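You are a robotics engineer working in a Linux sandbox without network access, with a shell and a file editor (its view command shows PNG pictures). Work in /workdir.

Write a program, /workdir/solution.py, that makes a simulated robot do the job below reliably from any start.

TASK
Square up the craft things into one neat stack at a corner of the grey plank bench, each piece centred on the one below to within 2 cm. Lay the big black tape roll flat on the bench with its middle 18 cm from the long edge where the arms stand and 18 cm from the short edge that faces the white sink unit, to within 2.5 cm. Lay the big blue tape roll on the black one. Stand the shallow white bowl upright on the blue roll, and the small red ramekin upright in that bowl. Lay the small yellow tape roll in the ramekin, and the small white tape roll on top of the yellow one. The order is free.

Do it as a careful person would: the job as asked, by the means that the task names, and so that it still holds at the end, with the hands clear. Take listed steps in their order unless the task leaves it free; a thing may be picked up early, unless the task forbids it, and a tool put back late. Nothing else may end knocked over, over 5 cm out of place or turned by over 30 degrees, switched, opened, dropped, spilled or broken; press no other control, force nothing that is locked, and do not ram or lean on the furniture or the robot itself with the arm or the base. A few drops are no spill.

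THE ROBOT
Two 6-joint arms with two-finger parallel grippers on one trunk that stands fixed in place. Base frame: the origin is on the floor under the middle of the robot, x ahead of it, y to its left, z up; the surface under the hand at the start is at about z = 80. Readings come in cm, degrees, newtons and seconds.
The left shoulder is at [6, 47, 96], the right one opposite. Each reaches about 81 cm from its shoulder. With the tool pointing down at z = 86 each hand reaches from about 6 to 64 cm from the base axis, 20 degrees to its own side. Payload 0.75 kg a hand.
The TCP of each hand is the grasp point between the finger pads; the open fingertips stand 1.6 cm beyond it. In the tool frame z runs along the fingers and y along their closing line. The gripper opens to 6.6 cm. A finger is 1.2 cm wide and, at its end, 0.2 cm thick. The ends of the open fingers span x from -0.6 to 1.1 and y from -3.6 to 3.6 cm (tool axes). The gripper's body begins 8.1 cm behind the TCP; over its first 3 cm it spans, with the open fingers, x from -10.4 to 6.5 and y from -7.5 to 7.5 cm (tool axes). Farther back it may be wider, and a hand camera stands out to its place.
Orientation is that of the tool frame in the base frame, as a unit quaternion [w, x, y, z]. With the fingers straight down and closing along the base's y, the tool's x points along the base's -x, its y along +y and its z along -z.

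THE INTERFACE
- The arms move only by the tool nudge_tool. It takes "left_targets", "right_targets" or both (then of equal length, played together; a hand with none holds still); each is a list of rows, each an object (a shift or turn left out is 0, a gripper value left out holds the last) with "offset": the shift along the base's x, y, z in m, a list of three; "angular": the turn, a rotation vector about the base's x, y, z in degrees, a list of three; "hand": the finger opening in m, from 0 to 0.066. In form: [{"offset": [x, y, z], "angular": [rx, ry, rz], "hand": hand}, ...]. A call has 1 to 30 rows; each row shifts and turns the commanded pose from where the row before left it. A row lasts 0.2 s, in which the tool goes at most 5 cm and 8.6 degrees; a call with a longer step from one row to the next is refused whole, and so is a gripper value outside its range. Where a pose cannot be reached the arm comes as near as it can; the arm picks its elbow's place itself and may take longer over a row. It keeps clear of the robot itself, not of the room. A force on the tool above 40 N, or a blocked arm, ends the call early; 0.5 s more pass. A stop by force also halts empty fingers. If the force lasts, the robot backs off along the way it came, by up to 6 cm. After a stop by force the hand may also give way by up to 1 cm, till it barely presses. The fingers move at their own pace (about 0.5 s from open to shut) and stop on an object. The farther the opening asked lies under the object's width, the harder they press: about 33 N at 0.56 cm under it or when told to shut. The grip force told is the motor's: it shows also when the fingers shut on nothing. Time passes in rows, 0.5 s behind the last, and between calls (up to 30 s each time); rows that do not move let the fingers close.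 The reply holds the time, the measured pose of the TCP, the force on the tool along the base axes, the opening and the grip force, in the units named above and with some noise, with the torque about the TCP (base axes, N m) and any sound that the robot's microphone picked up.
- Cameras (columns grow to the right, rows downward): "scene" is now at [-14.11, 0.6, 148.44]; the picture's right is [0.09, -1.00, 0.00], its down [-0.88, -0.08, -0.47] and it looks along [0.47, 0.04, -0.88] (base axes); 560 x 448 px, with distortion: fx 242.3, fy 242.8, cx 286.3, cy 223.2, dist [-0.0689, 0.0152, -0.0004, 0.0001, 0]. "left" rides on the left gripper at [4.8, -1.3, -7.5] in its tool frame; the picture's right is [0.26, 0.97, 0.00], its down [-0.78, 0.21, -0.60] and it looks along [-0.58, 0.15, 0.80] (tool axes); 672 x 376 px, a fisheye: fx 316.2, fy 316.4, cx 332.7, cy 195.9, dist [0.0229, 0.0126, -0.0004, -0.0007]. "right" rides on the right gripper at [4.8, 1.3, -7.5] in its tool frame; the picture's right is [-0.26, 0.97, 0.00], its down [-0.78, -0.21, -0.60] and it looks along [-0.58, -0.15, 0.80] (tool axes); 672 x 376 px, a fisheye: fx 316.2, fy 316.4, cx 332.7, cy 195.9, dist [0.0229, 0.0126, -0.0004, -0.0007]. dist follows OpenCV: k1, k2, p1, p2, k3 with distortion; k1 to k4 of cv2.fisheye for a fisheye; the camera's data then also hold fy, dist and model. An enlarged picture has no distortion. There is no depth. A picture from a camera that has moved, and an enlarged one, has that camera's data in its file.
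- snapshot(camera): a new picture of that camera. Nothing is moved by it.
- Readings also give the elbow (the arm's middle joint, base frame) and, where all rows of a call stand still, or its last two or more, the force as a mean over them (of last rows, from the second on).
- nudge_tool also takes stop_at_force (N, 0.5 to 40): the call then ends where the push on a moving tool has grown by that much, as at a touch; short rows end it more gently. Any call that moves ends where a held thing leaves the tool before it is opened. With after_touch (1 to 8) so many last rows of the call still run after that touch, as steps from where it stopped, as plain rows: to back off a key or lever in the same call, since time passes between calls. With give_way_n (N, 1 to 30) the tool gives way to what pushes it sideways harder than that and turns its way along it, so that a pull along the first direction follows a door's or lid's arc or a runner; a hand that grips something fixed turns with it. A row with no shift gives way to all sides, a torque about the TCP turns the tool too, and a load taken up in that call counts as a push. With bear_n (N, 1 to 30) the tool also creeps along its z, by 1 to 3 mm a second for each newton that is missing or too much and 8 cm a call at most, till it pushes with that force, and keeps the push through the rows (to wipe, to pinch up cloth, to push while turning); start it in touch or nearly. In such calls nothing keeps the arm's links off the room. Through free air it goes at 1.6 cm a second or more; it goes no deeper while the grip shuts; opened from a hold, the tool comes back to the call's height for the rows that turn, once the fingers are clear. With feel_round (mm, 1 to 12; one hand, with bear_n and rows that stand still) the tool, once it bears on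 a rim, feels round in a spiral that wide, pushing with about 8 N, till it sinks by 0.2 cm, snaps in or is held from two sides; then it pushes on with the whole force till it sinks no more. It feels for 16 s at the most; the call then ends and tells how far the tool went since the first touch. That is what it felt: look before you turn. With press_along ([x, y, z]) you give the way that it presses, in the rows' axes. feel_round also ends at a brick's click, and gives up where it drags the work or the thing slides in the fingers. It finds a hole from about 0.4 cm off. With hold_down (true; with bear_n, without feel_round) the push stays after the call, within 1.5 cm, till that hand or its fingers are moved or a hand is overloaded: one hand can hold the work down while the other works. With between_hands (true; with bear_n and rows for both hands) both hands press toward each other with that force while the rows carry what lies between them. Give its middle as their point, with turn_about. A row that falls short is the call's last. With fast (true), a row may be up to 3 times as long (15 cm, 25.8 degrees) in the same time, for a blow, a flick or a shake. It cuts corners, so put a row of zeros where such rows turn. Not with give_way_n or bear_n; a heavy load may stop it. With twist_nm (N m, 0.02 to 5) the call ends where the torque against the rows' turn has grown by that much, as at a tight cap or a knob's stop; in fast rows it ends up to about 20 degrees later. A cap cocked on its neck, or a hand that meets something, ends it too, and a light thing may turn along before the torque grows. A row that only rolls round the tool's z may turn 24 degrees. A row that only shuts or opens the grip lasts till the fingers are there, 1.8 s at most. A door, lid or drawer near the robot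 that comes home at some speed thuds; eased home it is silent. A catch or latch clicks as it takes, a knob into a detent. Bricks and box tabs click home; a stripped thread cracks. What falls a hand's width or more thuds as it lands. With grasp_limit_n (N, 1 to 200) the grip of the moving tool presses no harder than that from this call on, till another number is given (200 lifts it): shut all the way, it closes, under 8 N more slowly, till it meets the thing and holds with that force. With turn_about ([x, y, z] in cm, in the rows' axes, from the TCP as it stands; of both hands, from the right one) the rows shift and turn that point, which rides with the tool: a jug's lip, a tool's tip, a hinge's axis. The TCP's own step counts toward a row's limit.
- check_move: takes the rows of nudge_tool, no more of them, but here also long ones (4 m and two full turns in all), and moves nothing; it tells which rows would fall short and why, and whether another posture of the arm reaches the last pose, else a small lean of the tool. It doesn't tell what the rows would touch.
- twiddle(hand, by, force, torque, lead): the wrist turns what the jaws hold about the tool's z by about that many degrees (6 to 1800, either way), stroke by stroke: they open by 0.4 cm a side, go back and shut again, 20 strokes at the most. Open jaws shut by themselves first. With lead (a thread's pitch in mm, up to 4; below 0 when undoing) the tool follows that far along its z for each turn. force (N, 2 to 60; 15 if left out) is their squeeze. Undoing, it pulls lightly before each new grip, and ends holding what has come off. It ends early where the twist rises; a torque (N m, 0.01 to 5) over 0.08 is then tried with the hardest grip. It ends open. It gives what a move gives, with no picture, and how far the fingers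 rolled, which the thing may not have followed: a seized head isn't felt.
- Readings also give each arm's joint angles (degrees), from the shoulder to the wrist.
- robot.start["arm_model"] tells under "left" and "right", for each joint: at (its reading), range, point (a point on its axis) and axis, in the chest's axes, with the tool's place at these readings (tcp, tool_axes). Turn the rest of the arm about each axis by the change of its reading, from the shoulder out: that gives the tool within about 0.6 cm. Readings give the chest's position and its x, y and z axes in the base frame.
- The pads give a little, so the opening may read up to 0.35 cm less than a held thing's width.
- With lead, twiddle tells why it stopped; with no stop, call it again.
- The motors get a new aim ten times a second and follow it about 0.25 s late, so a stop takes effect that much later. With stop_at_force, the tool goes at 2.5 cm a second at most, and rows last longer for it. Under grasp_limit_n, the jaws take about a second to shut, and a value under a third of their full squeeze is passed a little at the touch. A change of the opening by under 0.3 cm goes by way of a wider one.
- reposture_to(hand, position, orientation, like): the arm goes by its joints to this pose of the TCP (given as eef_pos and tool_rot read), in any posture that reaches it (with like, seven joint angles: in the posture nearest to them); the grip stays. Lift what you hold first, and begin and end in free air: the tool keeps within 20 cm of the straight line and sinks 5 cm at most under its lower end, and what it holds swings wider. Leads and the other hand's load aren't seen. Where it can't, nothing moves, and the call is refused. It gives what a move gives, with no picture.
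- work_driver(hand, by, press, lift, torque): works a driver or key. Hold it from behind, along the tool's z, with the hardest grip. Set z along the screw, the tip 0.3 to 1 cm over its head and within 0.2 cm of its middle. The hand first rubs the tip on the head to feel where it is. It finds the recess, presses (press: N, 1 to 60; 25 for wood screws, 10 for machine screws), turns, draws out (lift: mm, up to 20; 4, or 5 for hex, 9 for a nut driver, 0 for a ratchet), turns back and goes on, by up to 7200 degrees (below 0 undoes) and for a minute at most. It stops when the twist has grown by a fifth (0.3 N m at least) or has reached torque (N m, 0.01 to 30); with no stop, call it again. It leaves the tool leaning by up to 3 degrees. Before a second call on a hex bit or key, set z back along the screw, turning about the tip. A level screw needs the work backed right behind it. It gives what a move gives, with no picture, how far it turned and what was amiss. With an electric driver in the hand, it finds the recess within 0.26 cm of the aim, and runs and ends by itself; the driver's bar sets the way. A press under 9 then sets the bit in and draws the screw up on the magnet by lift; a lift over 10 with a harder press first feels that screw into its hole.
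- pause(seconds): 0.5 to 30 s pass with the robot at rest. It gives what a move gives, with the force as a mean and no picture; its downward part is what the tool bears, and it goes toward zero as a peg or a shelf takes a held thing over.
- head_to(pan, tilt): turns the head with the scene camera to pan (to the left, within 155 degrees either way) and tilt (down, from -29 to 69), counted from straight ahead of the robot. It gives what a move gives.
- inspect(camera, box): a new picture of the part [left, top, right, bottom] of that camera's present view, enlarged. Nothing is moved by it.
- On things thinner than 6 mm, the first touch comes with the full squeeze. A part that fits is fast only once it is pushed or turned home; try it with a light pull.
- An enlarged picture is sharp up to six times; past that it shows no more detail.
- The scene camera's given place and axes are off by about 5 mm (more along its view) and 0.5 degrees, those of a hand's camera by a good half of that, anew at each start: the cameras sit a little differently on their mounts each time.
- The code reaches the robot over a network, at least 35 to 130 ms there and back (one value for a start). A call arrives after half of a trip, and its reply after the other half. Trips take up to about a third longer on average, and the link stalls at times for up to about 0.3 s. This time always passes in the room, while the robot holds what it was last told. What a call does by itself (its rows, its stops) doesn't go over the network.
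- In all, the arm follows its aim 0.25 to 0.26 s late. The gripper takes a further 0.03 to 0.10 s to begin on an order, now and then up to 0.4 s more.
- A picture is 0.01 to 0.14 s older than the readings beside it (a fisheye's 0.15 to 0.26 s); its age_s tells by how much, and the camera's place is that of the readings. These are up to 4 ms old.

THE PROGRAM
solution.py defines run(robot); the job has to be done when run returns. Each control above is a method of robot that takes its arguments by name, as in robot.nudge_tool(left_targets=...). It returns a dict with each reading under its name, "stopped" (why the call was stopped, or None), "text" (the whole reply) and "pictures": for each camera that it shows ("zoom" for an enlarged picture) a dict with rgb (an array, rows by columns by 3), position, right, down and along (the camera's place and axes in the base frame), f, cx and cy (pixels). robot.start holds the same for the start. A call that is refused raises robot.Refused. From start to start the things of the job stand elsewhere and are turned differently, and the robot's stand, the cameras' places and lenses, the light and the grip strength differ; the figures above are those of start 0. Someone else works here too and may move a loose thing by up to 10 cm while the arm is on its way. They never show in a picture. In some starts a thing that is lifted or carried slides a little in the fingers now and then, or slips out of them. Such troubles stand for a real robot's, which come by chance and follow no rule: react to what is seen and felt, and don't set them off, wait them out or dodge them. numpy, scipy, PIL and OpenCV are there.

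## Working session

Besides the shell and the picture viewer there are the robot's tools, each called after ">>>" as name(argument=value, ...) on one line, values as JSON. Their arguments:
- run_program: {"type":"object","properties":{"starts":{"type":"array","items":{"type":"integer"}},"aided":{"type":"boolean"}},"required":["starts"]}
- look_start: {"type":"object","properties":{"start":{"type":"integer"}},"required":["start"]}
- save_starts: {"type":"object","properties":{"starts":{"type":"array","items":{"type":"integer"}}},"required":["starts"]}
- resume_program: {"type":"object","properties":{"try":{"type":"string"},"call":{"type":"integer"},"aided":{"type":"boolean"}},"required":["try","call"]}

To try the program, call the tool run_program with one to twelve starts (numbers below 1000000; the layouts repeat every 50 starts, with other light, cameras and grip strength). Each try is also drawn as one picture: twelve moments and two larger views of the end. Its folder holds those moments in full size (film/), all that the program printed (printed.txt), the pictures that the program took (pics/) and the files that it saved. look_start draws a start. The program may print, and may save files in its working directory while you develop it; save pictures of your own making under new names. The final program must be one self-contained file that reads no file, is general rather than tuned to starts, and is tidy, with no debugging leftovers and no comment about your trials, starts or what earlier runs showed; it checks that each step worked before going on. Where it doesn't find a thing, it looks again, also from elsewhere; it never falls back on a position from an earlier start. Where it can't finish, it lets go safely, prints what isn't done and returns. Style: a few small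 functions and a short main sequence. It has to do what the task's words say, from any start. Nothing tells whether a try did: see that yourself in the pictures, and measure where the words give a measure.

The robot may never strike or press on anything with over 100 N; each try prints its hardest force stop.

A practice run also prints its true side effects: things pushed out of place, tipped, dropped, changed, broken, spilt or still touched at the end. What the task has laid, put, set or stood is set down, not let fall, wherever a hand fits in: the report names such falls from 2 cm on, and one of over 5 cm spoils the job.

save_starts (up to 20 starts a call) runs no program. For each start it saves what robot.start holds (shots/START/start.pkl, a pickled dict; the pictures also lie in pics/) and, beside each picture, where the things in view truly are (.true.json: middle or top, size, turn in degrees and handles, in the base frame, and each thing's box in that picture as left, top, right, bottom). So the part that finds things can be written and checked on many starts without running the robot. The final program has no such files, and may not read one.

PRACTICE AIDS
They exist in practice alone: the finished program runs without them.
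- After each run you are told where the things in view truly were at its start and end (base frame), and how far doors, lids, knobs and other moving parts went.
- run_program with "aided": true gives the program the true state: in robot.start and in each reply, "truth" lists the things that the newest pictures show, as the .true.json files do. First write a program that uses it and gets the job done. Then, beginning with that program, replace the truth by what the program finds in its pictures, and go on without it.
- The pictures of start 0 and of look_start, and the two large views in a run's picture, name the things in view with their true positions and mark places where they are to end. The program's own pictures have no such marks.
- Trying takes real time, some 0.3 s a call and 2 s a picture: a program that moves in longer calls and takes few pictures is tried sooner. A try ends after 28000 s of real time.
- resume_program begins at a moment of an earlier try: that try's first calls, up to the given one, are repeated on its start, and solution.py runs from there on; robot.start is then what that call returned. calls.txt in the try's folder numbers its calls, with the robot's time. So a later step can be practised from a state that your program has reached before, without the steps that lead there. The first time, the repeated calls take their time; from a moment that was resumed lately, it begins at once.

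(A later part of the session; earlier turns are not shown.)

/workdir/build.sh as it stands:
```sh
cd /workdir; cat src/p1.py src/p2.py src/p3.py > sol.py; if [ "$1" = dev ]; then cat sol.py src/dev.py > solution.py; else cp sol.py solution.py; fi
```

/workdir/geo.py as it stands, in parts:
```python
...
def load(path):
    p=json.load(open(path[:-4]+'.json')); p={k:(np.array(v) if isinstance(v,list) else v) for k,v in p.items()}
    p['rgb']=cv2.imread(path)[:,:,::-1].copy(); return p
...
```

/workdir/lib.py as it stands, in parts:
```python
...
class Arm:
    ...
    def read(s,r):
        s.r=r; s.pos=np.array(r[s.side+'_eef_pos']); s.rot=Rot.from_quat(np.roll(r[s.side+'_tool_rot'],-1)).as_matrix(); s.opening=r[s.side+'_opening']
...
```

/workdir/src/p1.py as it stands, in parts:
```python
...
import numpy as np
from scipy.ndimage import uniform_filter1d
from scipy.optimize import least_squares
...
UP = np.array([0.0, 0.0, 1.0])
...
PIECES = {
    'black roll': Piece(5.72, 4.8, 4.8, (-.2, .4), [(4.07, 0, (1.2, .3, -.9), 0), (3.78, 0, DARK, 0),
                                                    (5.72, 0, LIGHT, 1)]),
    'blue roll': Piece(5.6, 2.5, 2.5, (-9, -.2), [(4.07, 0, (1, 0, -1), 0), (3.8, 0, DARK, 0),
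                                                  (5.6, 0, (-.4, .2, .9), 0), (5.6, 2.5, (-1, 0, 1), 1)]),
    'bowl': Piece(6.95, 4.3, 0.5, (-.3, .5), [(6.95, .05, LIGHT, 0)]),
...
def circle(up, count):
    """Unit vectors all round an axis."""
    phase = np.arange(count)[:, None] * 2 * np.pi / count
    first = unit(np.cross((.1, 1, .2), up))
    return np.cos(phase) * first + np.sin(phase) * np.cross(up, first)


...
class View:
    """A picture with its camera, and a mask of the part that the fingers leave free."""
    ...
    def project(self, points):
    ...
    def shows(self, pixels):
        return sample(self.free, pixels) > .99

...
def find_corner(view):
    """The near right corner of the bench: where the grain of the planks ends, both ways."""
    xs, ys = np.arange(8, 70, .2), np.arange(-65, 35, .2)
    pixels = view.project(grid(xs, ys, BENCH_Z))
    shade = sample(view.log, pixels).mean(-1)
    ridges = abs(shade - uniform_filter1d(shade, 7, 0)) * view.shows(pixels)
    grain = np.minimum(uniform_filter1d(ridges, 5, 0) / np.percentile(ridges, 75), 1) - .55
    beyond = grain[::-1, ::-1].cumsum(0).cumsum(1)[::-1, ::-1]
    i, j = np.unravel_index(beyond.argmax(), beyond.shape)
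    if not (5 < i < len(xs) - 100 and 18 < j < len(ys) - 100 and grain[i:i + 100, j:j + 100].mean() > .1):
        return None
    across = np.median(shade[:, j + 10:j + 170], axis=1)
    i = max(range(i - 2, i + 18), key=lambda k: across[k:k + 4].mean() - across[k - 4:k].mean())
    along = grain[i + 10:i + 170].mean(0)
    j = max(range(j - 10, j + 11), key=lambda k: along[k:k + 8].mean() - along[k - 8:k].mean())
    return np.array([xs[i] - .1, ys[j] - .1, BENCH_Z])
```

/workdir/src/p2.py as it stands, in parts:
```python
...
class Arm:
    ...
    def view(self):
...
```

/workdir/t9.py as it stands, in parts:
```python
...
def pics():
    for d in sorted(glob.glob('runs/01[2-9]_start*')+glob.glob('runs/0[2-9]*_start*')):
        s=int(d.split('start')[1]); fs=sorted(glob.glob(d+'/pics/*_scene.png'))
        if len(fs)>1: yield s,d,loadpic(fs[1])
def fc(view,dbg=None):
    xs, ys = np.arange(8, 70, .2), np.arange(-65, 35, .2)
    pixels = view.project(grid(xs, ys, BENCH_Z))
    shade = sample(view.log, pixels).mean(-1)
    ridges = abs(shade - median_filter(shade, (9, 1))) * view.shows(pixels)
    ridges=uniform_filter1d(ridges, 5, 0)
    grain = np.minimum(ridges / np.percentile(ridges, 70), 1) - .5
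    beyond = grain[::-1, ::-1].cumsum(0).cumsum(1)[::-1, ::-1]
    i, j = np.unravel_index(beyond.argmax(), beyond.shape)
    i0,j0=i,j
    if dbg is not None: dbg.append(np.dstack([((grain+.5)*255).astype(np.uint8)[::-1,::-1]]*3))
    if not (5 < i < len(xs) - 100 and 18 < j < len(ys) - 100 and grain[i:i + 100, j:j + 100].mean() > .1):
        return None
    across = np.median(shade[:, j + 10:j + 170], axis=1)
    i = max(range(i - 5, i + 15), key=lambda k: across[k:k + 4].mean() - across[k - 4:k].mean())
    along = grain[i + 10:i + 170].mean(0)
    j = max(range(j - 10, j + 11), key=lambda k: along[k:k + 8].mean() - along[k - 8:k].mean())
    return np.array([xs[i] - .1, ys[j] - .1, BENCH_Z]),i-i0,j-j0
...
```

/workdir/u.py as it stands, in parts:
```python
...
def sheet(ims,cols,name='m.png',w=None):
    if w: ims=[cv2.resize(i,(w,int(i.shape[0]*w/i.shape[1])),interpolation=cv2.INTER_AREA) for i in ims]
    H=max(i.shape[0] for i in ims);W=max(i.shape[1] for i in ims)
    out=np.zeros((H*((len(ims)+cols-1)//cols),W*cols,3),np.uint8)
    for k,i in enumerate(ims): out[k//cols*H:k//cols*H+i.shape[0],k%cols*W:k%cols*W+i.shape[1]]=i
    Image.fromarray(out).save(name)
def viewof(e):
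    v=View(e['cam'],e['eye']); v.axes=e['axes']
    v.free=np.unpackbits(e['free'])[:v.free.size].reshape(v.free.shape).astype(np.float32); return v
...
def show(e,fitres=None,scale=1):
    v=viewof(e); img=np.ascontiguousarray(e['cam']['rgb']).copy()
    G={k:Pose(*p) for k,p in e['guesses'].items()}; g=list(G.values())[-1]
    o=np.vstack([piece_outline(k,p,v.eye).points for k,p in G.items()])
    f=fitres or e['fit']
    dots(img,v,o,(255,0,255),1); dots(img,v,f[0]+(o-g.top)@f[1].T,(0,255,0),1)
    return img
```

View /workdir/m.png

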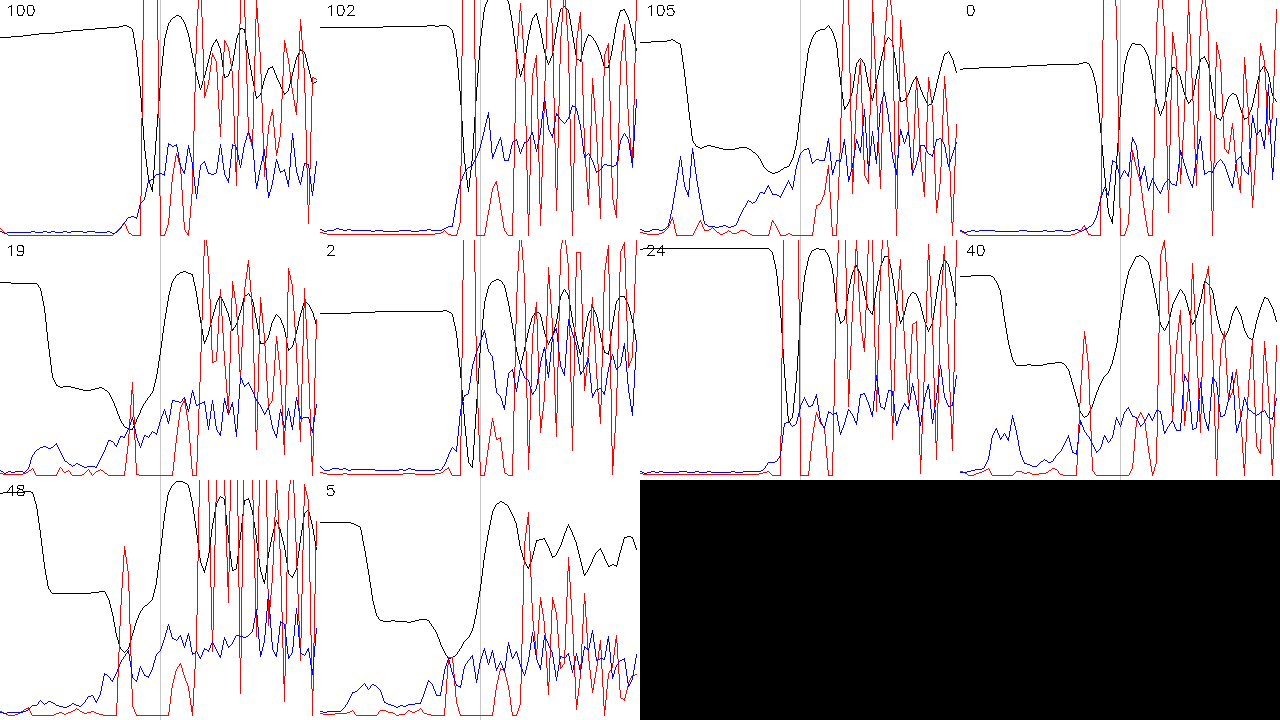

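```bash
cd /workdir && python3 - <<'E'
import re
p=open('src/p1.py').read()
p=p.replace("from scipy.ndimage import uniform_filter1d","from scipy.ndimage import median_filter, uniform_filter1d")
p=p.replace("""    ridges = abs(shade - uniform_filter1d(shade, 7, 0)) * view.shows(pixels)
    grain = np.minimum(uniform_filter1d(ridges, 5, 0) / np.percentile(ridges, 75), 1) - .55
""","""    ridges = uniform_filter1d(abs(shade - median_filter(shade, (9, 1))) * view.shows(pixels), 5, 0)
    grain = np.minimum(ridges / np.percentile(ridges, 72), 1) - .5
""")
p=p.replace("(5 < i < len(xs)","(16 < i < len(xs)").replace("range(i - 2, i + 18)","range(i - 12, i + 28)")
open('src/p1.py','w').write(p)
E
bash build.sh dev; python3 - <<'E'
import sys; sys.path.insert(0,'/workdir')
from t9 import *
print([ (s,(find_corner(View(p,p['position']))-fc(View(p,p['position']))[0])[:2].round(1).tolist()) for s,d,p in pics()])
E
cut -c1-170 runs/014_start33/log.txt | grep -v "survey zoom.*[0-9]/1.00 $" | sed -n '12,200p'
```

```text
[(100, [0.0, 0.0]), (101, [0.0, 0.0]), (102, [0.0, 0.0]), (103, [0.0, 0.2]), (104, [0.0, 0.0]), (105, [0.0, 0.0]), (106, [0.0, 0.2]), (107, [0.0, 0.0]), (108, [0.0, 0.0]), (109, [0.0, 0.0]), (110, [0.0, 0.0]), (111, [0.0, 0.2]), (0, [0.0, 0.0]), (19, [0.0, 0.0]), (2, [0.0, 0.0]), (24, [0.0, 0.0]), (25, [0.0, 0.2]), (33, [0.0, 0.0]), (40, [0.0, 0.0]), (47, [0.0, 0.0]), (48, [0.0, 0.0]), (5, [0.0, 0.2]), (6, [0.0, 0.0])]
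  26    #14 pick hand ['black roll'] d [-0.03  0.04 -0.09] up [ 0. -0.] q 0.49/0.51 
  28   grip 4.2 6.59 -> 4.2 at [44.37 -7.05 87.47]
  34   grip 0 4.2 -> 1.8 at [44.32 -6.83 83.37]
  34   picked, shift [-0.19 -0.27 -0.03] twist [ 0.32 -1.94  0.  ]
  43    #15 place zoom ['black roll'] d [ 0.27 -0.03  0.18] up [0.01 0.01] q 0.82/1.00 
  45    #16 place zoom ['black roll'] d [-0.09  0.04  0.11] up [-0. -0.] q 0.80/1.00 
  49   grip 4.2 1.77 -> 4.17 at [ 41.25 -29.22  83.56]
  49   placed, shift [-0.03 -0.27  0.23] twist [ 0.19 -1.47  0.  ] miss [0.03 0.04 0.13]
  54 built 1 goal [ 38.3 -25.5  80. ] {'bla': [38.4, -25.5, 84.8], 'blu': [61.6, -35.5, 82.5], 'bow': [58.3, 8.2, 84.3], 'ram': [67.9, -15.8, 84.6], 'yel': [38.9, 15.2, 8
  54 MOVE blue roll right cost 0.7 [-1, 10] yaw 12 34 to [ 38.42 -25.5   87.3 ] 0.0s
  56   grip 6.6 4.17 -> 6.57 at [ 21.58 -46.93 112.25]
  61    #23 pick hand ['blue roll'] d [-0.13  0.33 -0.16] up [ 0.02 -0.01] q 0.77/0.77 
  65    #24 pick hand ['blue roll'] d [-0.04  0.07 -0.01] up [ 0. -0.] q 0.47/0.48 
  66   grip 4.0 6.57 -> 3.99 at [ 62.82 -40.11  85.23]
  70   grip 0 3.99 -> 1.51 at [ 62.95 -40.06  82.37]
  70   picked, shift [-0.21 -0.57  0.12] twist [-0.89 -1.57  0.  ]
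  78    #25 place zoom ['blue roll'] d [ 0.04 -0.01 -0.11] up [0. 0.] q 0.81/1.00 
  79    #26 place zoom ['blue roll'] d [ 0.01 -0.   -0.02] up [-0. -0.] q 0.80/1.00 
  82   grip 4.0 1.51 -> 4.01 at [ 41.28 -29.23  87.09]
  82   placed, shift [-0.16 -0.58 -0.  ] twist [-0.99 -1.62  0.  ] miss [ 0.02  0.03 -0.07]
  87 built 2 goal [ 38.3 -25.5  80. ] {'bla': [38.4, -25.5, 84.8], 'blu': [38.3, -25.4, 87.3], 'bow': [58.4, 8.3, 84.3], 'ram': [67.9, -15.8, 84.6], 'yel': [38.9, 15.2, 8
  87 MOVE bowl left cost 1.8 [1, 10] yaw 9 -62 to [31.25 -1.05 84.3 ] 0.4s
  89   grip 6.6 6.61 -> 6.61 at [ 20.73  46.73 113.73]
  94    #32 pick hand ['bowl'] d [ 0.22  0.56 -0.73] up [-0.01 -0.02] q 0.65/0.65 
  98    #33 pick hand ['bowl'] d [-0.05  0.19 -0.06] up [-0.    0.01] q 0.44/0.44 
 100   grip 3.4 6.61 -> 3.42 at [57.72 14.56 86.98]
 107   grip 0 3.42 -> 0.51 at [57.73 14.52 84.1 ]
 107   picked, shift [-0.33 -1.07  0.82] twist [-0.82  0.45  0.  ]
 115    #34 place zoom ['bowl'] d [-0.12 -0.18  0.81] up [-0.02 -0.07] q 0.56/1.00 
 118    #35 place zoom ['bowl'] d [ 0.66 -0.08 -0.93] up [0.02 0.04] q 0.85/1.00 
 126   grip 3.4 0.51 -> 3.39 at [37.    1.85 83.78]
 126   placed, shift [ 0.21 -1.33  0.83] twist [1.65 0.39 0.03] miss [-0.12  0.08  0.15]
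 132 built 2 goal [ 38.3 -25.5  80. ] {'bla': [38.4, -25.5, 84.8], 'blu': [38.3, -25.4, 87.3], 'bow': [31.2, -1.0, 84.3], 'ram': [67.9, -15.8, 84.6], 'yel': [38.9, 15.2, 
 132 MOVE bowl right cost 0.2 [-1, 5] yaw 61 34 to [ 38.32 -25.43  91.6 ] 0.0s
 135   grip 6.6 4.01 -> 6.59 at [ 21.23 -47.33 112.76]
 140    #41 pick hand ['bowl'] d [-0.24 -0.37  0.36] up [0.03 0.  ] q 0.60/0.60 
 144    #42 pick hand ['bowl'] d [ 0.13  0.24 -0.34] up [0.05 0.04] q 0.27/0.48 
 145   grip 3.4 6.59 -> 3.37 at [36.74 -4.2  87.28]
 151   grip 0 3.37 -> 0.5 at [37.04 -3.82 83.6 ]
 151   picked, shift [-0.43 -0.57  0.36] twist [ 2.24 -4.69 -0.03]
 159    #43 place zoom ['bowl'] d [-2.91  1.    2.07] up [-0.1   0.02] q 0.40/1.00 
 165    #44 place zoom ['bowl'] d [ 1.18 -0.31 -0.08] up [ 0.03 -0.03] q 0.38/1.00 
 169 STOPPED stopped in row 2 (right hand): the force on the tool passed its limit at 40 N (the readings are from after the stop); the commanded pose is now the measured 
 171   grip 3.4 0.7 -> 3.39 at [ 42.35 -30.54  92.13]
 171   placed, shift [-2.15  0.13  2.54] twist [ 2.94 -8.24 -0.01] miss [0.09 0.07 1.24]
 176 built 2 goal [ 38.3 -25.5  80. ] {'bla': [38.4, -25.5, 84.8], 'blu': [38.3, -25.4, 87.3], 'bow': [39.7, -26.4, 91.6], 'ram': [67.9, -15.8, 84.6], 'yel': [38.9, 15.2,
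 176 MOVE bowl right cost 0.1 [-1, 0] yaw 47 34 to [ 38.32 -25.43  91.6 ] 0.0s
 179   grip 6.6 3.39 -> 6.57 at [ 21.16 -47.27 112.6 ]
 182    #49 pick hand ['bowl'] d [-0.25 -0.2   0.54] up [ 0.03 -0.01] q 0.58/0.58 
 187    #50 pick hand ['bowl'] d [ 0.23  0.31 -0.12] up [0.03 0.01] q 0.28/0.46 
 188   grip 3.4 6.57 -> 3.38 at [ 44.42 -30.95  94.41]
 194   grip 0 3.38 -> 0.44 at [ 44.65 -30.48  90.73]
 194   picked, shift [-0.54 -0.67  0.05] twist [ 0.23 -3.75 -0.02]
 199    #51 place zoom ['bowl'] d [ 0.53  0.57 -0.15] up [-0.02  0.06] q 0.89/1.00 
 202    #52 place zoom ['bowl'] d [-0.03 -0.02  0.03] up [-0. -0.] q 0.81/1.00 
 206   grip 3.4 0.43 -> 3.4 at [ 42.38 -30.67  90.98]
 206   placed, shift [-0.03 -0.15  0.33] twist [-3.02 -5.2   0.1 ] miss [ 0.07 -0.11  0.12]
 211 built 3 goal [ 38.3 -25.5  80. ] {'bla': [38.4, -25.5, 84.8], 'blu': [38.3, -25.4, 87.3], 'bow': [38.5, -25.6, 91.6], 'ram': [67.9, -15.8, 84.6], 'yel': [38.9, 15.2,
 211 MOVE ramekin right cost 6.4 [-1, 40] yaw 12 49 to [ 38.5  -25.56  92.4 ] 0.0s
 213   grip 6.6 3.4 -> 6.59 at [ 20.87 -47.38 112.41]
 219    #57 pick hand ['ramekin'] d [-0.29 -0.44 -0.03] up [-0.   -0.01] q 0.46/0.76 
 223    #58 pick hand ['ramekin'] d [0.04 0.18 0.06] up [-0.    0.01] q 0.34/0.61 
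 224   grip 2.4 6.59 -> 2.41 at [ 68.49 -20.1   87.29]
 231   grip 0 2.41 -> 0.73 at [ 68.61 -19.73  83.99]
 231   picked, shift [-0.07 -0.32  0.05] twist [0.45 0.27 0.  ]
 240    #59 place zoom ['ramekin'] d [-0.1  -0.39 -0.66] up [-0.15 -0.  ] q 0.66/1.00 
 243    #60 place zoom ['ramekin'] d [-0.07 -0.03 -0.03] up [-0. -0.] q 0.61/1.00 
 247   grip 2.4 0.64 -> 2.41 at [ 41.52 -28.44  91.94]
 247   placed, shift [-0.16 -0.74 -0.2 ] twist [ 1.1  -8.63  0.07] miss [ 0.02 -0.    0.16]
 252 built 4 goal [ 38.3 -25.5  80. ] {'bla': [38.4, -25.5, 84.8], 'blu': [38.3, -25.4, 87.3], 'bow': [38.5, -25.6, 91.6], 'ram': [38.4, -25.6, 92.4], 'yel': [38.9, 15.2,
 252 MOVE yellow roll left cost 0.0 [-1, 0] yaw -43 -66 to [27.4 -1.4 81.9] 1.0s
 255   grip 6.6 3.39 -> 6.61 at [ 21.2   45.9  113.61]
 259    #65 pick hand ['yellow roll'] d [ 0.18  0.51 -0.57] up [-0.   -0.01] q 0.98/1.00 
 262    #66 pick hand ['yellow roll'] d [ 0.05  0.14 -0.01] up [ 0.   -0.01] q 0.92/1.00 
 264   grip 0 6.61 -> 0.02 at [39.21 14.81 84.58]
 274   grip 3.6 0.02 -> 0.99 at [39.5  15.06 82.31]
 274   picked, shift [-0.48 -1.12  0.67] twist [-0.94  0.13 -0.  ]
 282   grip 0 1.0 -> 0.0 at [27.71 -2.04 82.31]
 282   placed, shift [-0.48 -1.12  0.67] twist [-0.94  0.13 -0.  ] miss [ 0.14 -0.26  0.21]
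 289 built 4 goal [ 38.3 -25.5  80. ] {'bla': [38.4, -25.5, 84.8], 'blu': [38.3, -25.4, 87.3], 'bow': [38.5, -25.6, 91.6], 'ram': [38.4, -25.6, 92.4], 'yel': [27.9, -1.5,
 289 MOVE yellow roll right cost 0.0 [-1, 0] yaw 64 34 to [ 38.43 -25.55  90.5 ] 0.0s
 291   grip 6.6 2.41 -> 6.63 at [ 21.17 -47.4  112.53]
 296    #71 pick hand ['yellow roll'] d [-0.38 -0.64  0.19] up [0.02 0.01] q 0.94/1.00 
 299    #72 pick hand ['yellow roll'] d [ 0.02 -0.01 -0.04] up [ 0. -0.] q 0.95/1.00 
 301   grip 0 6.63 -> 0.0 at [27.95 -0.98 84.59]
 311   grip 3.6 0.0 -> 1.37 at [28.12 -1.15 82.06]
 311   picked, shift [-0.09 -0.01 -0.06] twist [ 0.7  -1.16  0.  ]
 320    #73 place hand ['bowl', 'ramekin'] d [-0.1   1.36 -1.67] up [ 0.01 -0.01] q 0.15/0.46 FAIL
 322    #74 place hand ['bowl', 'ramekin'] d [-0.24  0.41  0.22] up [0.03 0.01] q 0.25/0.38 
 330   grip 0 1.5 -> 0.0 at [ 38.69 -25.43  90.5 ]
 330   placed, shift [ 0.08 -0.44 -0.26] twist [ 1.13 -2.62  0.01] miss [-0.08 -0.11 -0.2 ]
 335 built 5 goal [ 38.3 -25.5  80. ] {'bla': [38.4, -25.5, 84.8], 'blu': [38.3, -25.4, 87.3], 'bow': [38.5, -25.6, 91.6], 'ram': [38.4, -25.5, 92.4], 'yel': [38.2, -25.5
 335 MOVE white roll right cost 1.9 [-1, 0] yaw -33 34 to [ 38.4  -25.55  92.4 ] 0.0s
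 337   grip 6.6 0.0 -> 6.6 at [ 21.15 -47.28 112.29]
 340    #79 pick hand ['white roll'] d [-0.27  0.14  0.06] up [ 0.02 -0.02] q 1.00/1.00 
 344    #80 pick hand ['white roll'] d [-0.04  0.05 -0.11] up [-0.01  0.  ] q 0.91/1.00 
 346   grip 0 6.6 -> 0.01 at [ 42.74 -40.01  84.69]
 354   grip 3.6 0.01 -> 1.29 at [ 42.69 -39.99  82.1 ]
 354   picked, shift [-0.19 -0.61  0.09] twist [-0.73 -0.99  0.  ]
 364    #81 place hand ['bowl', 'ramekin'] d [ 0.06 -0.79 -1.58] up [-0.09  0.12] q 0.20/0.47 
 367    #82 place hand ['bowl', 'ramekin'] d [ 1.2  -0.55 -0.5 ] up [0.06 0.12] q 0.12/0.40 FAIL
 371 STOPPED stopped in row 2 (right hand): the force on the tool passed its limit at 40 N (the readings are from after the stop); the commanded pose is now the measured 
 374   grip 0 1.65 -> 0.02 at [ 38.93 -25.16  93.23]
 374   placed, shift [ 0.33 -0.58  1.7 ] twist [ 6.35  4.39 -0.03] miss [0.18 0.15 0.63]
 379    #85 survey zoom ['yellow roll'] d [0.86 0.05 0.79] up [0.06 0.03] q 0.43/1.00 FAIL
 379    #86 survey zoom ['yellow roll'] d [-2.07  0.75  2.29] up [-0.04  0.09] q 0.34/1.00 FAIL
 379    #87 survey zoom ['yellow roll'] d [-0.34 -0.1   0.11] up [-0.1  -0.05] q 0.23/1.00 FAIL
 379    #88 survey zoom ['yellow roll'] d [-0.49  0.28  0.46] up [ 0.09 -0.  ] q 0.26/1.00 FAIL
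```

View /workdir/runs/014_start33/film.png

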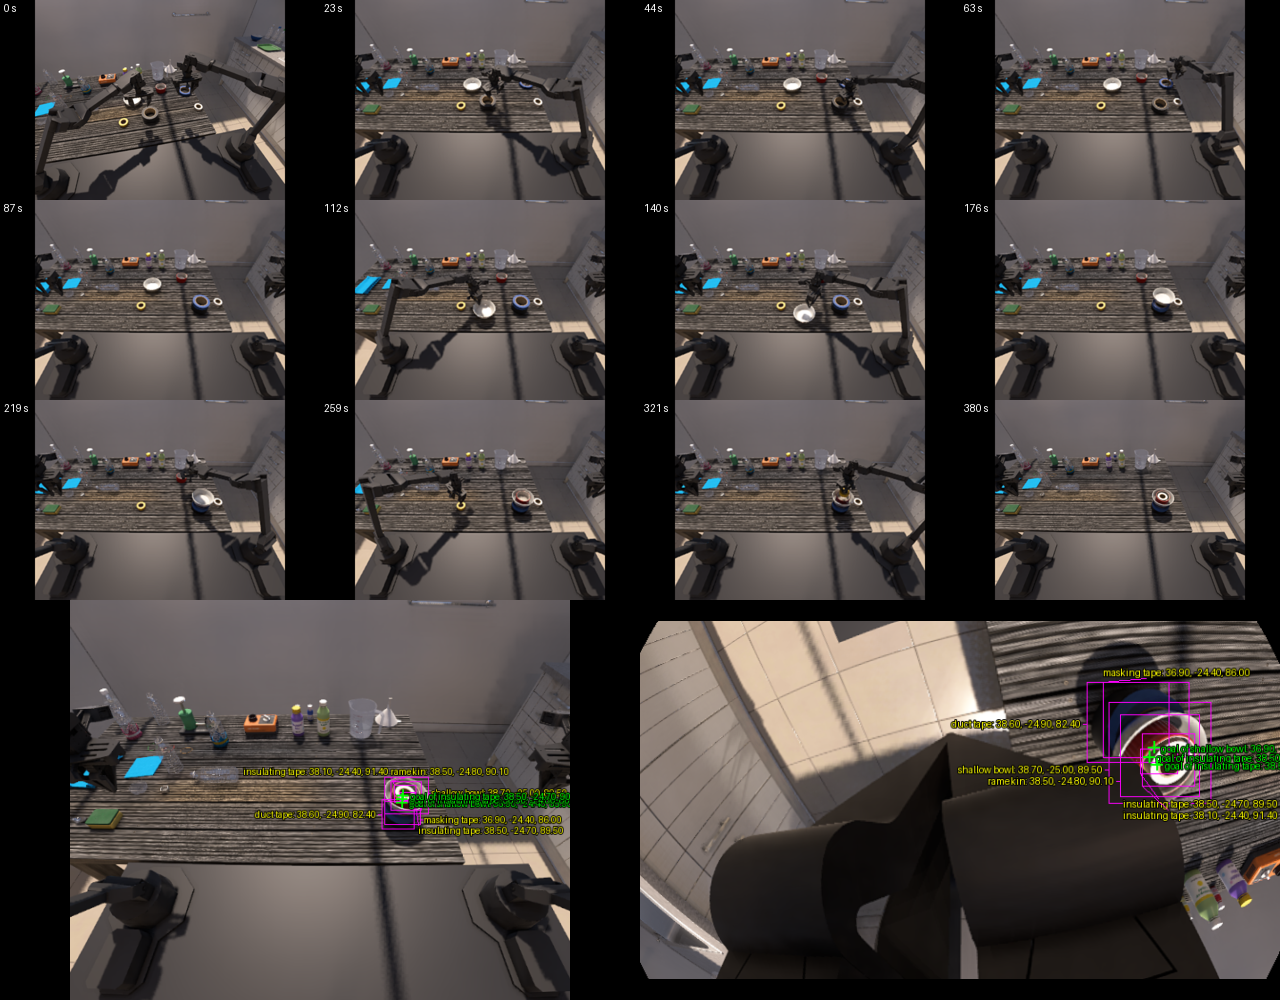

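```bash
cd /workdir && python3 - <<'E'
from u import *
L=pickle.load(open('runs/014_start33/log.pkl','rb'))
sheet([show(L[k]) for k in (34,42,43,44,50,58,73,74,81,82,59,85)],3,w=500)
print(L[43]['cam']['truth'][:3])
E
```

```text
[{'name': 'duct tape', 'centre': [38.6, -24.9, 82.4], 'size': [11.5, 11.5, 4.8], 'yaw': 83.0, 'tilt': 0, 'foot_top_z': [80.0, 84.8]}, {'name': 'bench top', 'top': [62.5, 37.0, 80.0], 'size': [156.0, 80.5], 'yaw': -90.0}, {'name': 'masking tape', 'centre': [38.5, -24.9, 86.0], 'size': [11.2, 11.2, 2.5], 'yaw': -11.0, 'tilt': 0, 'foot_top_z': [84.8, 87.3]}]
```

View /workdir/m.png

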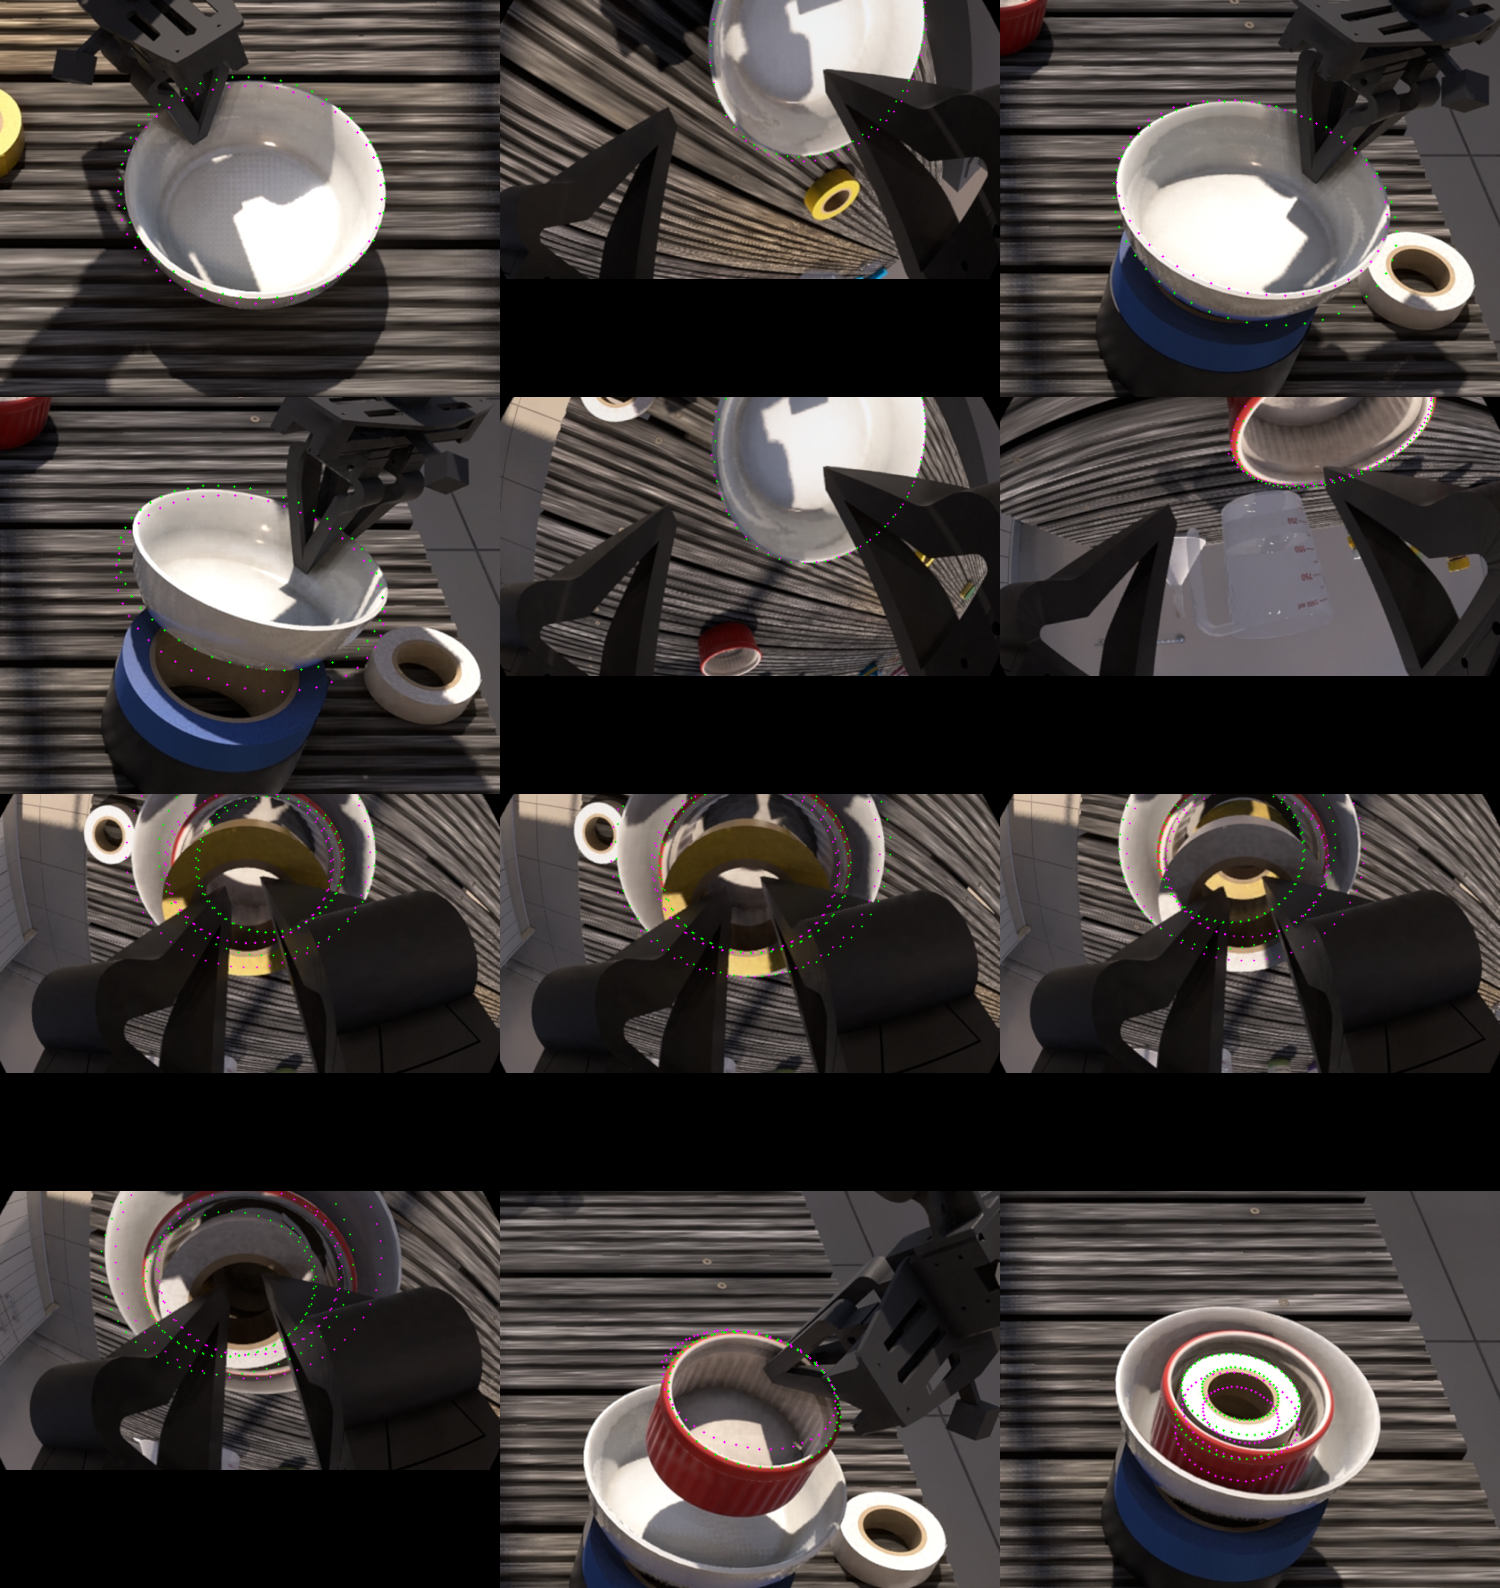

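```bash
cd /workdir && cat >> u.py <<'E'
def logs(pat='runs/01[4-9]_start*'):
    for d in sorted(glob.glob(pat)):
        if os.path.exists(d+'/log.pkl'): yield d,pickle.load(open(d+'/log.pkl','rb'))
TN={'black roll':'duct tape','blue roll':'masking tape','bowl':'shallow bowl','ramekin':'ramekin','yellow roll':'insulating tape','white roll':'insulating tape'}
def truetop(e,name,near):
    c=[t for t in e['cam'].get('truth') or [] if t['name']==TN[name] and 'centre' in t]
    if not c: return None,None
    t=min(c,key=lambda t:np.linalg.norm(np.array(t['centre'])+PIECES[name].height/2*UP-near))
    return np.array(t['centre'])+PIECES[name].height/2*UP,t['tilt']
E
python3 - <<'E'
from u import *
ims=[]
for d,L in logs():
    for k,e in enumerate(L):
        n=list(e['guesses'])[-1]
        if d[-2:] in('40','48','47') and e['stage']=='survey' and n in('bowl','ramekin') and e['ok'] and len([i for i in ims if i[0]==(d,n,e['fit'][0][2]>88)])==0:
            v=viewof(e); top=e['fit'][0]; c=v.project(top-2*UP); 
            img=e['cam']['rgb']; R=int(abs(v.project(top+(0,8.5,0))[0]-v.project(top)[0])) if n=='bowl' else int(abs(v.project(top+(0,6,0))[0]-v.project(top)[0]))
            M=np.array([[200/R,0,200-c[0]*200/R],[0,200/R,200-c[1]*200/R]])
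            im=cv2.warpAffine(img,M,(400,400),flags=cv2.INTER_CUBIC)
            prof=[(6.95,.1),(6.05,2.8),(5.4,3.8),(4.7,4.3)] if n=='bowl' else [(4.42,.2),(4.2,4.3),(3.8,0)]
            for (r,dp),col in zip(prof,[(255,0,255),(0,255,0),(0,128,255),(255,255,0)]):
                for p in v.project(top+r*circle(UP,40)-dp*UP): 
                    q=M@np.r_[p,1]; cv2.circle(im,(int(round(q[0])),int(round(q[1]))),1,col,-1)
            ims.append(((d,n,top[2]>88),im))
sheet([i[1] for i in ims],4)
E
```

```text
(no output)
```

View /workdir/m.png

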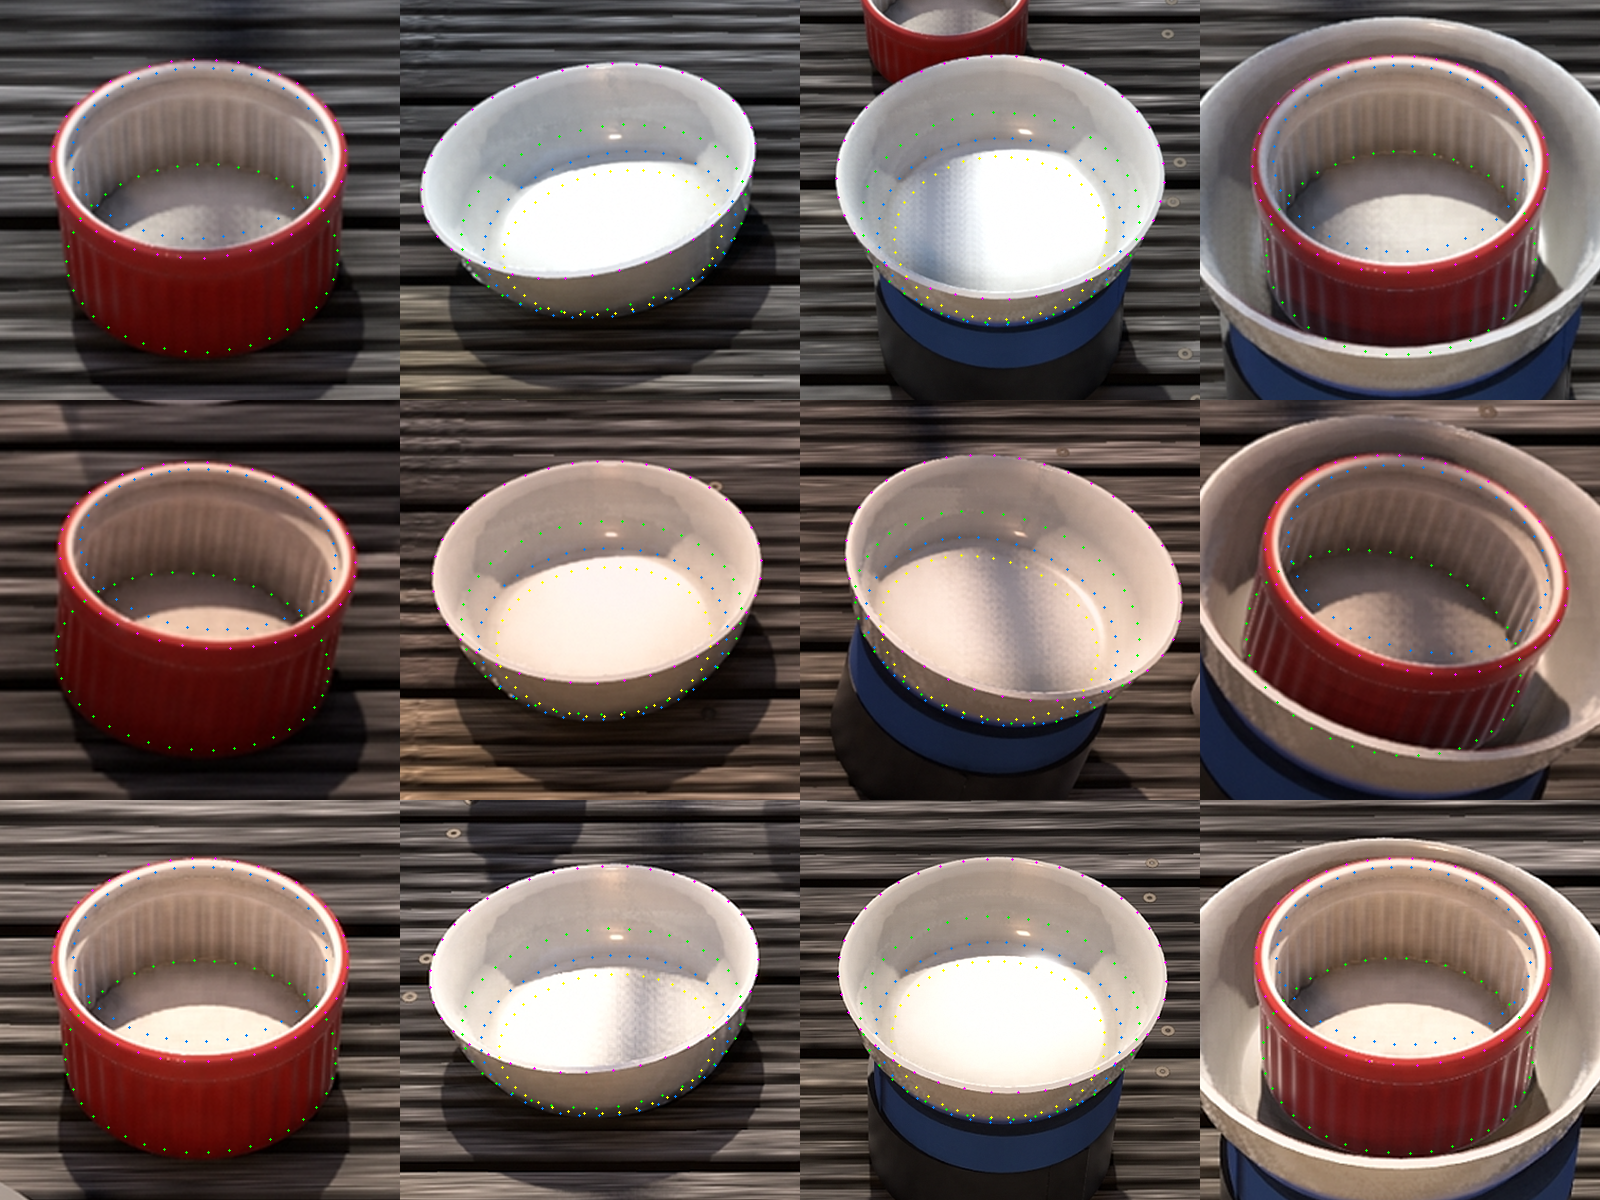

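```bash
cd /workdir && grep -v "survey zoom.*[0-9]/1.00 $" runs/014_start40/log.txt | cut -c1-150 | grep -B8 -A3 STOPPED; echo; grep -v "survey zoom.*[0-9]/1.00 $" runs/014_start2/log.txt | cut -c1-210 | grep -B6 -A7 STOPPED; echo; grep -v "survey zoom.*[0-9]/1.00 $" runs/014_start24/log.txt | cut -c1-130 | awk '$1>=50 && $1<=135'; grep -h SOUND runs/014*/log.txt | head
```

```text
 211 built 5 goal [40.1  0.5 80. ] {'bla': [40.4, 0.5, 84.8], 'blu': [40.1, 0.4, 87.3], 'bow': [40.0, 0.4, 91.6], 'ram': [40.1, 0.4, 92.4], 'yel': [39
 211 MOVE white roll right cost 5.6 [-1, 10] yaw 68 54 to [40.07  0.36 92.4 ] 0.0s
 212   grip 6.6 4.0 -> 6.59 at [ 21.63 -46.24 114.21]
 217    #56 pick hand ['white roll'] d [ 0.24 -0.56 -0.28] up [-0.03  0.04] q 1.00/1.00 
 221    #57 pick hand ['white roll'] d [0.   0.07 0.03] up [ 0. -0.] q 0.95/1.00 
 223   grip 0 6.59 -> 0.0 at [ 49.02 -13.26  84.52]
 232   grip 3.6 0.0 -> 1.62 at [ 49.15 -13.28  82.17]
 232   picked, shift [0.37 0.36 0.13] twist [ 2.22  1.89 -0.  ]
 238 STOPPED stopped in row 3 (right hand): the force on the tool passed its limit at 40 N (the readings are from after the stop); the commanded pose 
 243    #58 place hand ['bowl', 'ramekin'] d [-0.04  0.13  0.26] up [-0.03 -0.03] q 0.29/0.43 
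 247    #59 place hand ['bowl', 'ramekin'] d [-0.03 -0.01 -0.11] up [0.01 0.01] q 0.28/0.42 
 253   grip 0 1.65 -> 0.0 at [40.22  0.59 92.08]

 238 built 5 goal [ 38.9 -23.7  80. ] {'bla': [38.8, -23.7, 84.8], 'blu': [38.9, -23.4, 87.3], 'bow': [38.9, -23.4, 91.6], 'ram': [39.5, -23.6, 92.4], 'yel': [39.6, -23.4, 90.5], 'whi': [46.4, -10.4, 81.9]}
 238 MOVE white roll right cost 0.1 [-1, 0] yaw 42 34 to [ 39.5  -23.55  92.4 ] 0.0s
 240   grip 6.6 0.0 -> 6.59 at [ 21.28 -45.98 112.85]
 245    #64 pick hand ['white roll'] d [-0.28  0.6   0.03] up [-0.   -0.02] q 1.00/1.00 
 248    #65 pick hand ['white roll'] d [-0.06 -0.07 -0.09] up [-0.01 -0.01] q 0.96/1.00 
 249   grip 0 6.59 -> 0.0 at [46.69 -9.9  84.69]
 254 STOPPED stopped in row 2 (right hand): the force on the tool passed its limit at 40 N (the readings are from after the stop); the commanded pose is now the measured one
 256   grip 0 0.0 -> 0.0 at [ 46.82 -10.12  82.34]
 262 built 5 goal [ 38.9 -23.7  80. ] {'bla': [38.8, -23.7, 84.8], 'blu': [38.9, -23.4, 87.3], 'bow': [39.0, -23.4, 91.6], 'ram': [39.5, -23.6, 92.4], 'yel': [39.6, -23.4, 90.5], 'whi': [47.2, -10.5, 81.9]}
 262 MOVE white roll right cost 0.2 [-1, 0] yaw 41 34 to [ 39.51 -23.55  92.4 ] 0.0s
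 264   grip 6.6 0.0 -> 6.57 at [ 21.68 -45.9  114.01]
 269    #70 pick hand ['white roll'] d [-0.25  0.38  0.02] up [-0.   -0.03] q 0.97/1.00 
 272    #71 pick hand ['white roll'] d [-0.05  0.01 -0.03] up [-0. -0.] q 0.91/0.98 
 274   grip 0 6.57 -> 0.0 at [ 47.62 -10.38  84.52]

  53    #24 pick hand ['blue roll'] d [-0.21  0.03  0.02] up [-0.03  0.01] q 0.78/0.82 
  57    #25 pick hand ['blue roll'] d [ 1.03  0.65 -0.89] up [0.01 0.01] q 0.15/0.70 FAIL
  59   grip 4.0 6.6 -> 4.0 at [ 54.45 -11.16  85.08]
  65    #30 survey zoom ['blue roll'] d [ 0.19 -1.65 -1.29] up [-0.01 -0.02] q 0.15/1.00 FAIL
  65 built 1 goal [38.1  4.9 80. ] {'bla': [38.4, 4.5, 84.8], 'blu': [52.0, -1.1, 82.5], 'bow': [55.4, 27.0, 84.3], 'ram': [67.0, 
  65 MOVE blue roll right cost 3.4 [-1, 25] yaw 30 58 to [38.39  4.54 87.3 ] 0.0s
  68   grip 6.6 4.0 -> 6.6 at [ 21.32 -47.07 114.13]
  73    #33 pick hand ['blue roll'] d [-0.2   0.09  0.03] up [-0.03  0.02] q 0.83/0.83 
  77    #34 pick hand ['blue roll'] d [ 0.01 -0.24  0.01] up [-0.  0.] q 0.54/0.59 
  79   grip 4.0 6.6 -> 4.03 at [54.36 -4.95 85.27]
  84   grip 0 4.03 -> 1.8 at [54.42 -5.16 82.42]
  84   picked, shift [-0.07 -0.34 -0.02] twist [ 1.12  1.65 -0.  ]
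  87   grip 4.0 0.0 -> 4.02 at [54.64 -5.02 85.17]
  93 built 1 goal [38.1  4.9 80. ] {'bla': [38.4, 4.5, 84.8], 'blu': [52.1, -0.8, 82.5], 'bow': [55.4, 27.0, 84.3], 'ram': [67.0, 
  93 MOVE blue roll right cost 3.5 [-1, 30] yaw 30 73 to [38.39  4.54 87.3 ] 0.0s
  96   grip 6.6 4.02 -> 6.6 at [ 21.52 -46.91 114.48]
 101    #41 pick hand ['blue roll'] d [-0.08  0.14 -0.06] up [-0.03  0.02] q 0.79/0.82 
 105    #42 pick hand ['blue roll'] d [ 0.03 -0.24  0.08] up [-0.  0.] q 0.54/0.60 
 106   grip 4.0 6.6 -> 3.99 at [54.4  -4.61 85.22]
 114   grip 0 3.99 -> 1.83 at [54.59 -4.92 82.25]
 114   picked, shift [-0.04 -0.37 -0.03] twist [1.26 1.64 0.  ]
 121    #43 place zoom ['blue roll'] d [-0.07  0.19  0.18] up [-0.01 -0.03] q 0.78/1.00 
 125    #44 place zoom ['blue roll'] d [-0.02 -0.01  0.01] up [ 0. -0.] q 0.78/1.00 
 128   grip 4.0 1.8 -> 4.0 at [42.88  3.05 86.99]
 128   placed, shift [-0.13 -0.2   0.11] twist [3.03 1.77 0.03] miss [ 0.02 -0.07 -0.22]
 135 built 2 goal [38.1  4.9 80. ] {'bla': [38.4, 4.5, 84.8], 'blu': [38.3, 4.6, 87.3], 'bow': [55.4, 27.0, 84.3], 'ram': [67.0, 1
 135 MOVE white roll right cost 0.0 [-1, 0] yaw 50 63 to [27.2 -6.  81.9] 0.3s
```

```bash
cd /workdir && head -c 1500 runs/014_start40/calls.txt; echo ...; grep -n -E "^(18[0-9]|19[0-2])\b" runs/014_start40/calls.txt | cut -c1-260; echo; grep -n -i -B5 -A1 "stopped" runs/014_start2/calls.txt | cut -c1-420; grep -i -n "left the\|leaves\|slip\|thud\|sound" runs/014_start24/calls.txt | cut -c1-400
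```

```text
1 1.4 s nudge_tool
2 4.9 s nudge_tool
3 5.9 s nudge_tool
4 10.5 s nudge_tool
5 11.6 s head_to
6 11.7 s snapshot
7 11.8 s inspect
8 12.0 s inspect
9 12.2 s inspect
10 12.9 s inspect
11 13.2 s inspect
12 13.5 s inspect
13 13.7 s inspect
14 13.9 s inspect
15 14.0 s inspect
16 14.1 s inspect
17 14.2 s inspect
18 14.3 s inspect
19 14.5 s inspect
20 15.8 s nudge_tool
21 19.7 s nudge_tool
22 19.8 s snapshot
23 21.4 s nudge_tool
24 22.4 s nudge_tool
25 23.4 s nudge_tool
26 23.4 s snapshot
27 24.9 s nudge_tool
28 26.0 s nudge_tool
29 27.0 s nudge_tool
30 28.1 s nudge_tool
31 29.5 s nudge_tool
32 30.5 s nudge_tool
33 33.1 s nudge_tool
34 33.1 s inspect
35 34.2 s nudge_tool
36 35.1 s nudge_tool
37 36.1 s nudge_tool
38 37.1 s nudge_tool
39 38.0 s nudge_tool
40 38.1 s inspect
41 39.3 s nudge_tool
42 40.9 s nudge_tool
43 42.3 s nudge_tool
44 47.4 s nudge_tool
45 47.5 s inspect
46 47.6 s inspect
47 47.7 s inspect
48 47.8 s inspect
49 47.9 s inspect
50 48.0 s inspect
51 49.3 s nudge_tool
52 54.9 s nudge_tool
53 54.9 s snapshot
54 56.8 s nudge_tool
55 57.8 s nudge_tool
56 57.8 s snapshot
57 59.3 s nudge_tool
58 60.4 s nudge_tool
59 61.3 s nudge_tool
60 62.7 s nudge_tool
61 63.9 s nudge_tool
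62 67.4 s nudge_tool
63 68.4 s nudge_tool
64 69.6 s nudge_tool
65 70.5 s nudge_tool
66 71.5 s nudge_tool
67 72.7 s nudge_tool
68 72.8 s inspect
69 74.0 s nudge_tool
70 75.0 s nudge_tool
71 75.0 s inspect
72 76.3 s nudge_tool
73 77.5 s nudge_tool
74 79.3 s nudge_tool
75 80.6 s nudge_tool
76 86.0 s nudge_too...
180:180 220.9 s snapshot
181:181 222.9 s nudge_tool
182:182 224.1 s nudge_tool
183:183 225.2 s nudge_tool
184:184 226.2 s nudge_tool
185:185 232.2 s nudge_tool
186:186 233.3 s nudge_tool
187:187 236.8 s nudge_tool
188:188 238.4 s nudge_tool
189:189 239.9 s nudge_tool
190:190 241.4 s nudge_tool
191:191 242.9 s nudge_tool
192:192 242.9 s snapshot
```

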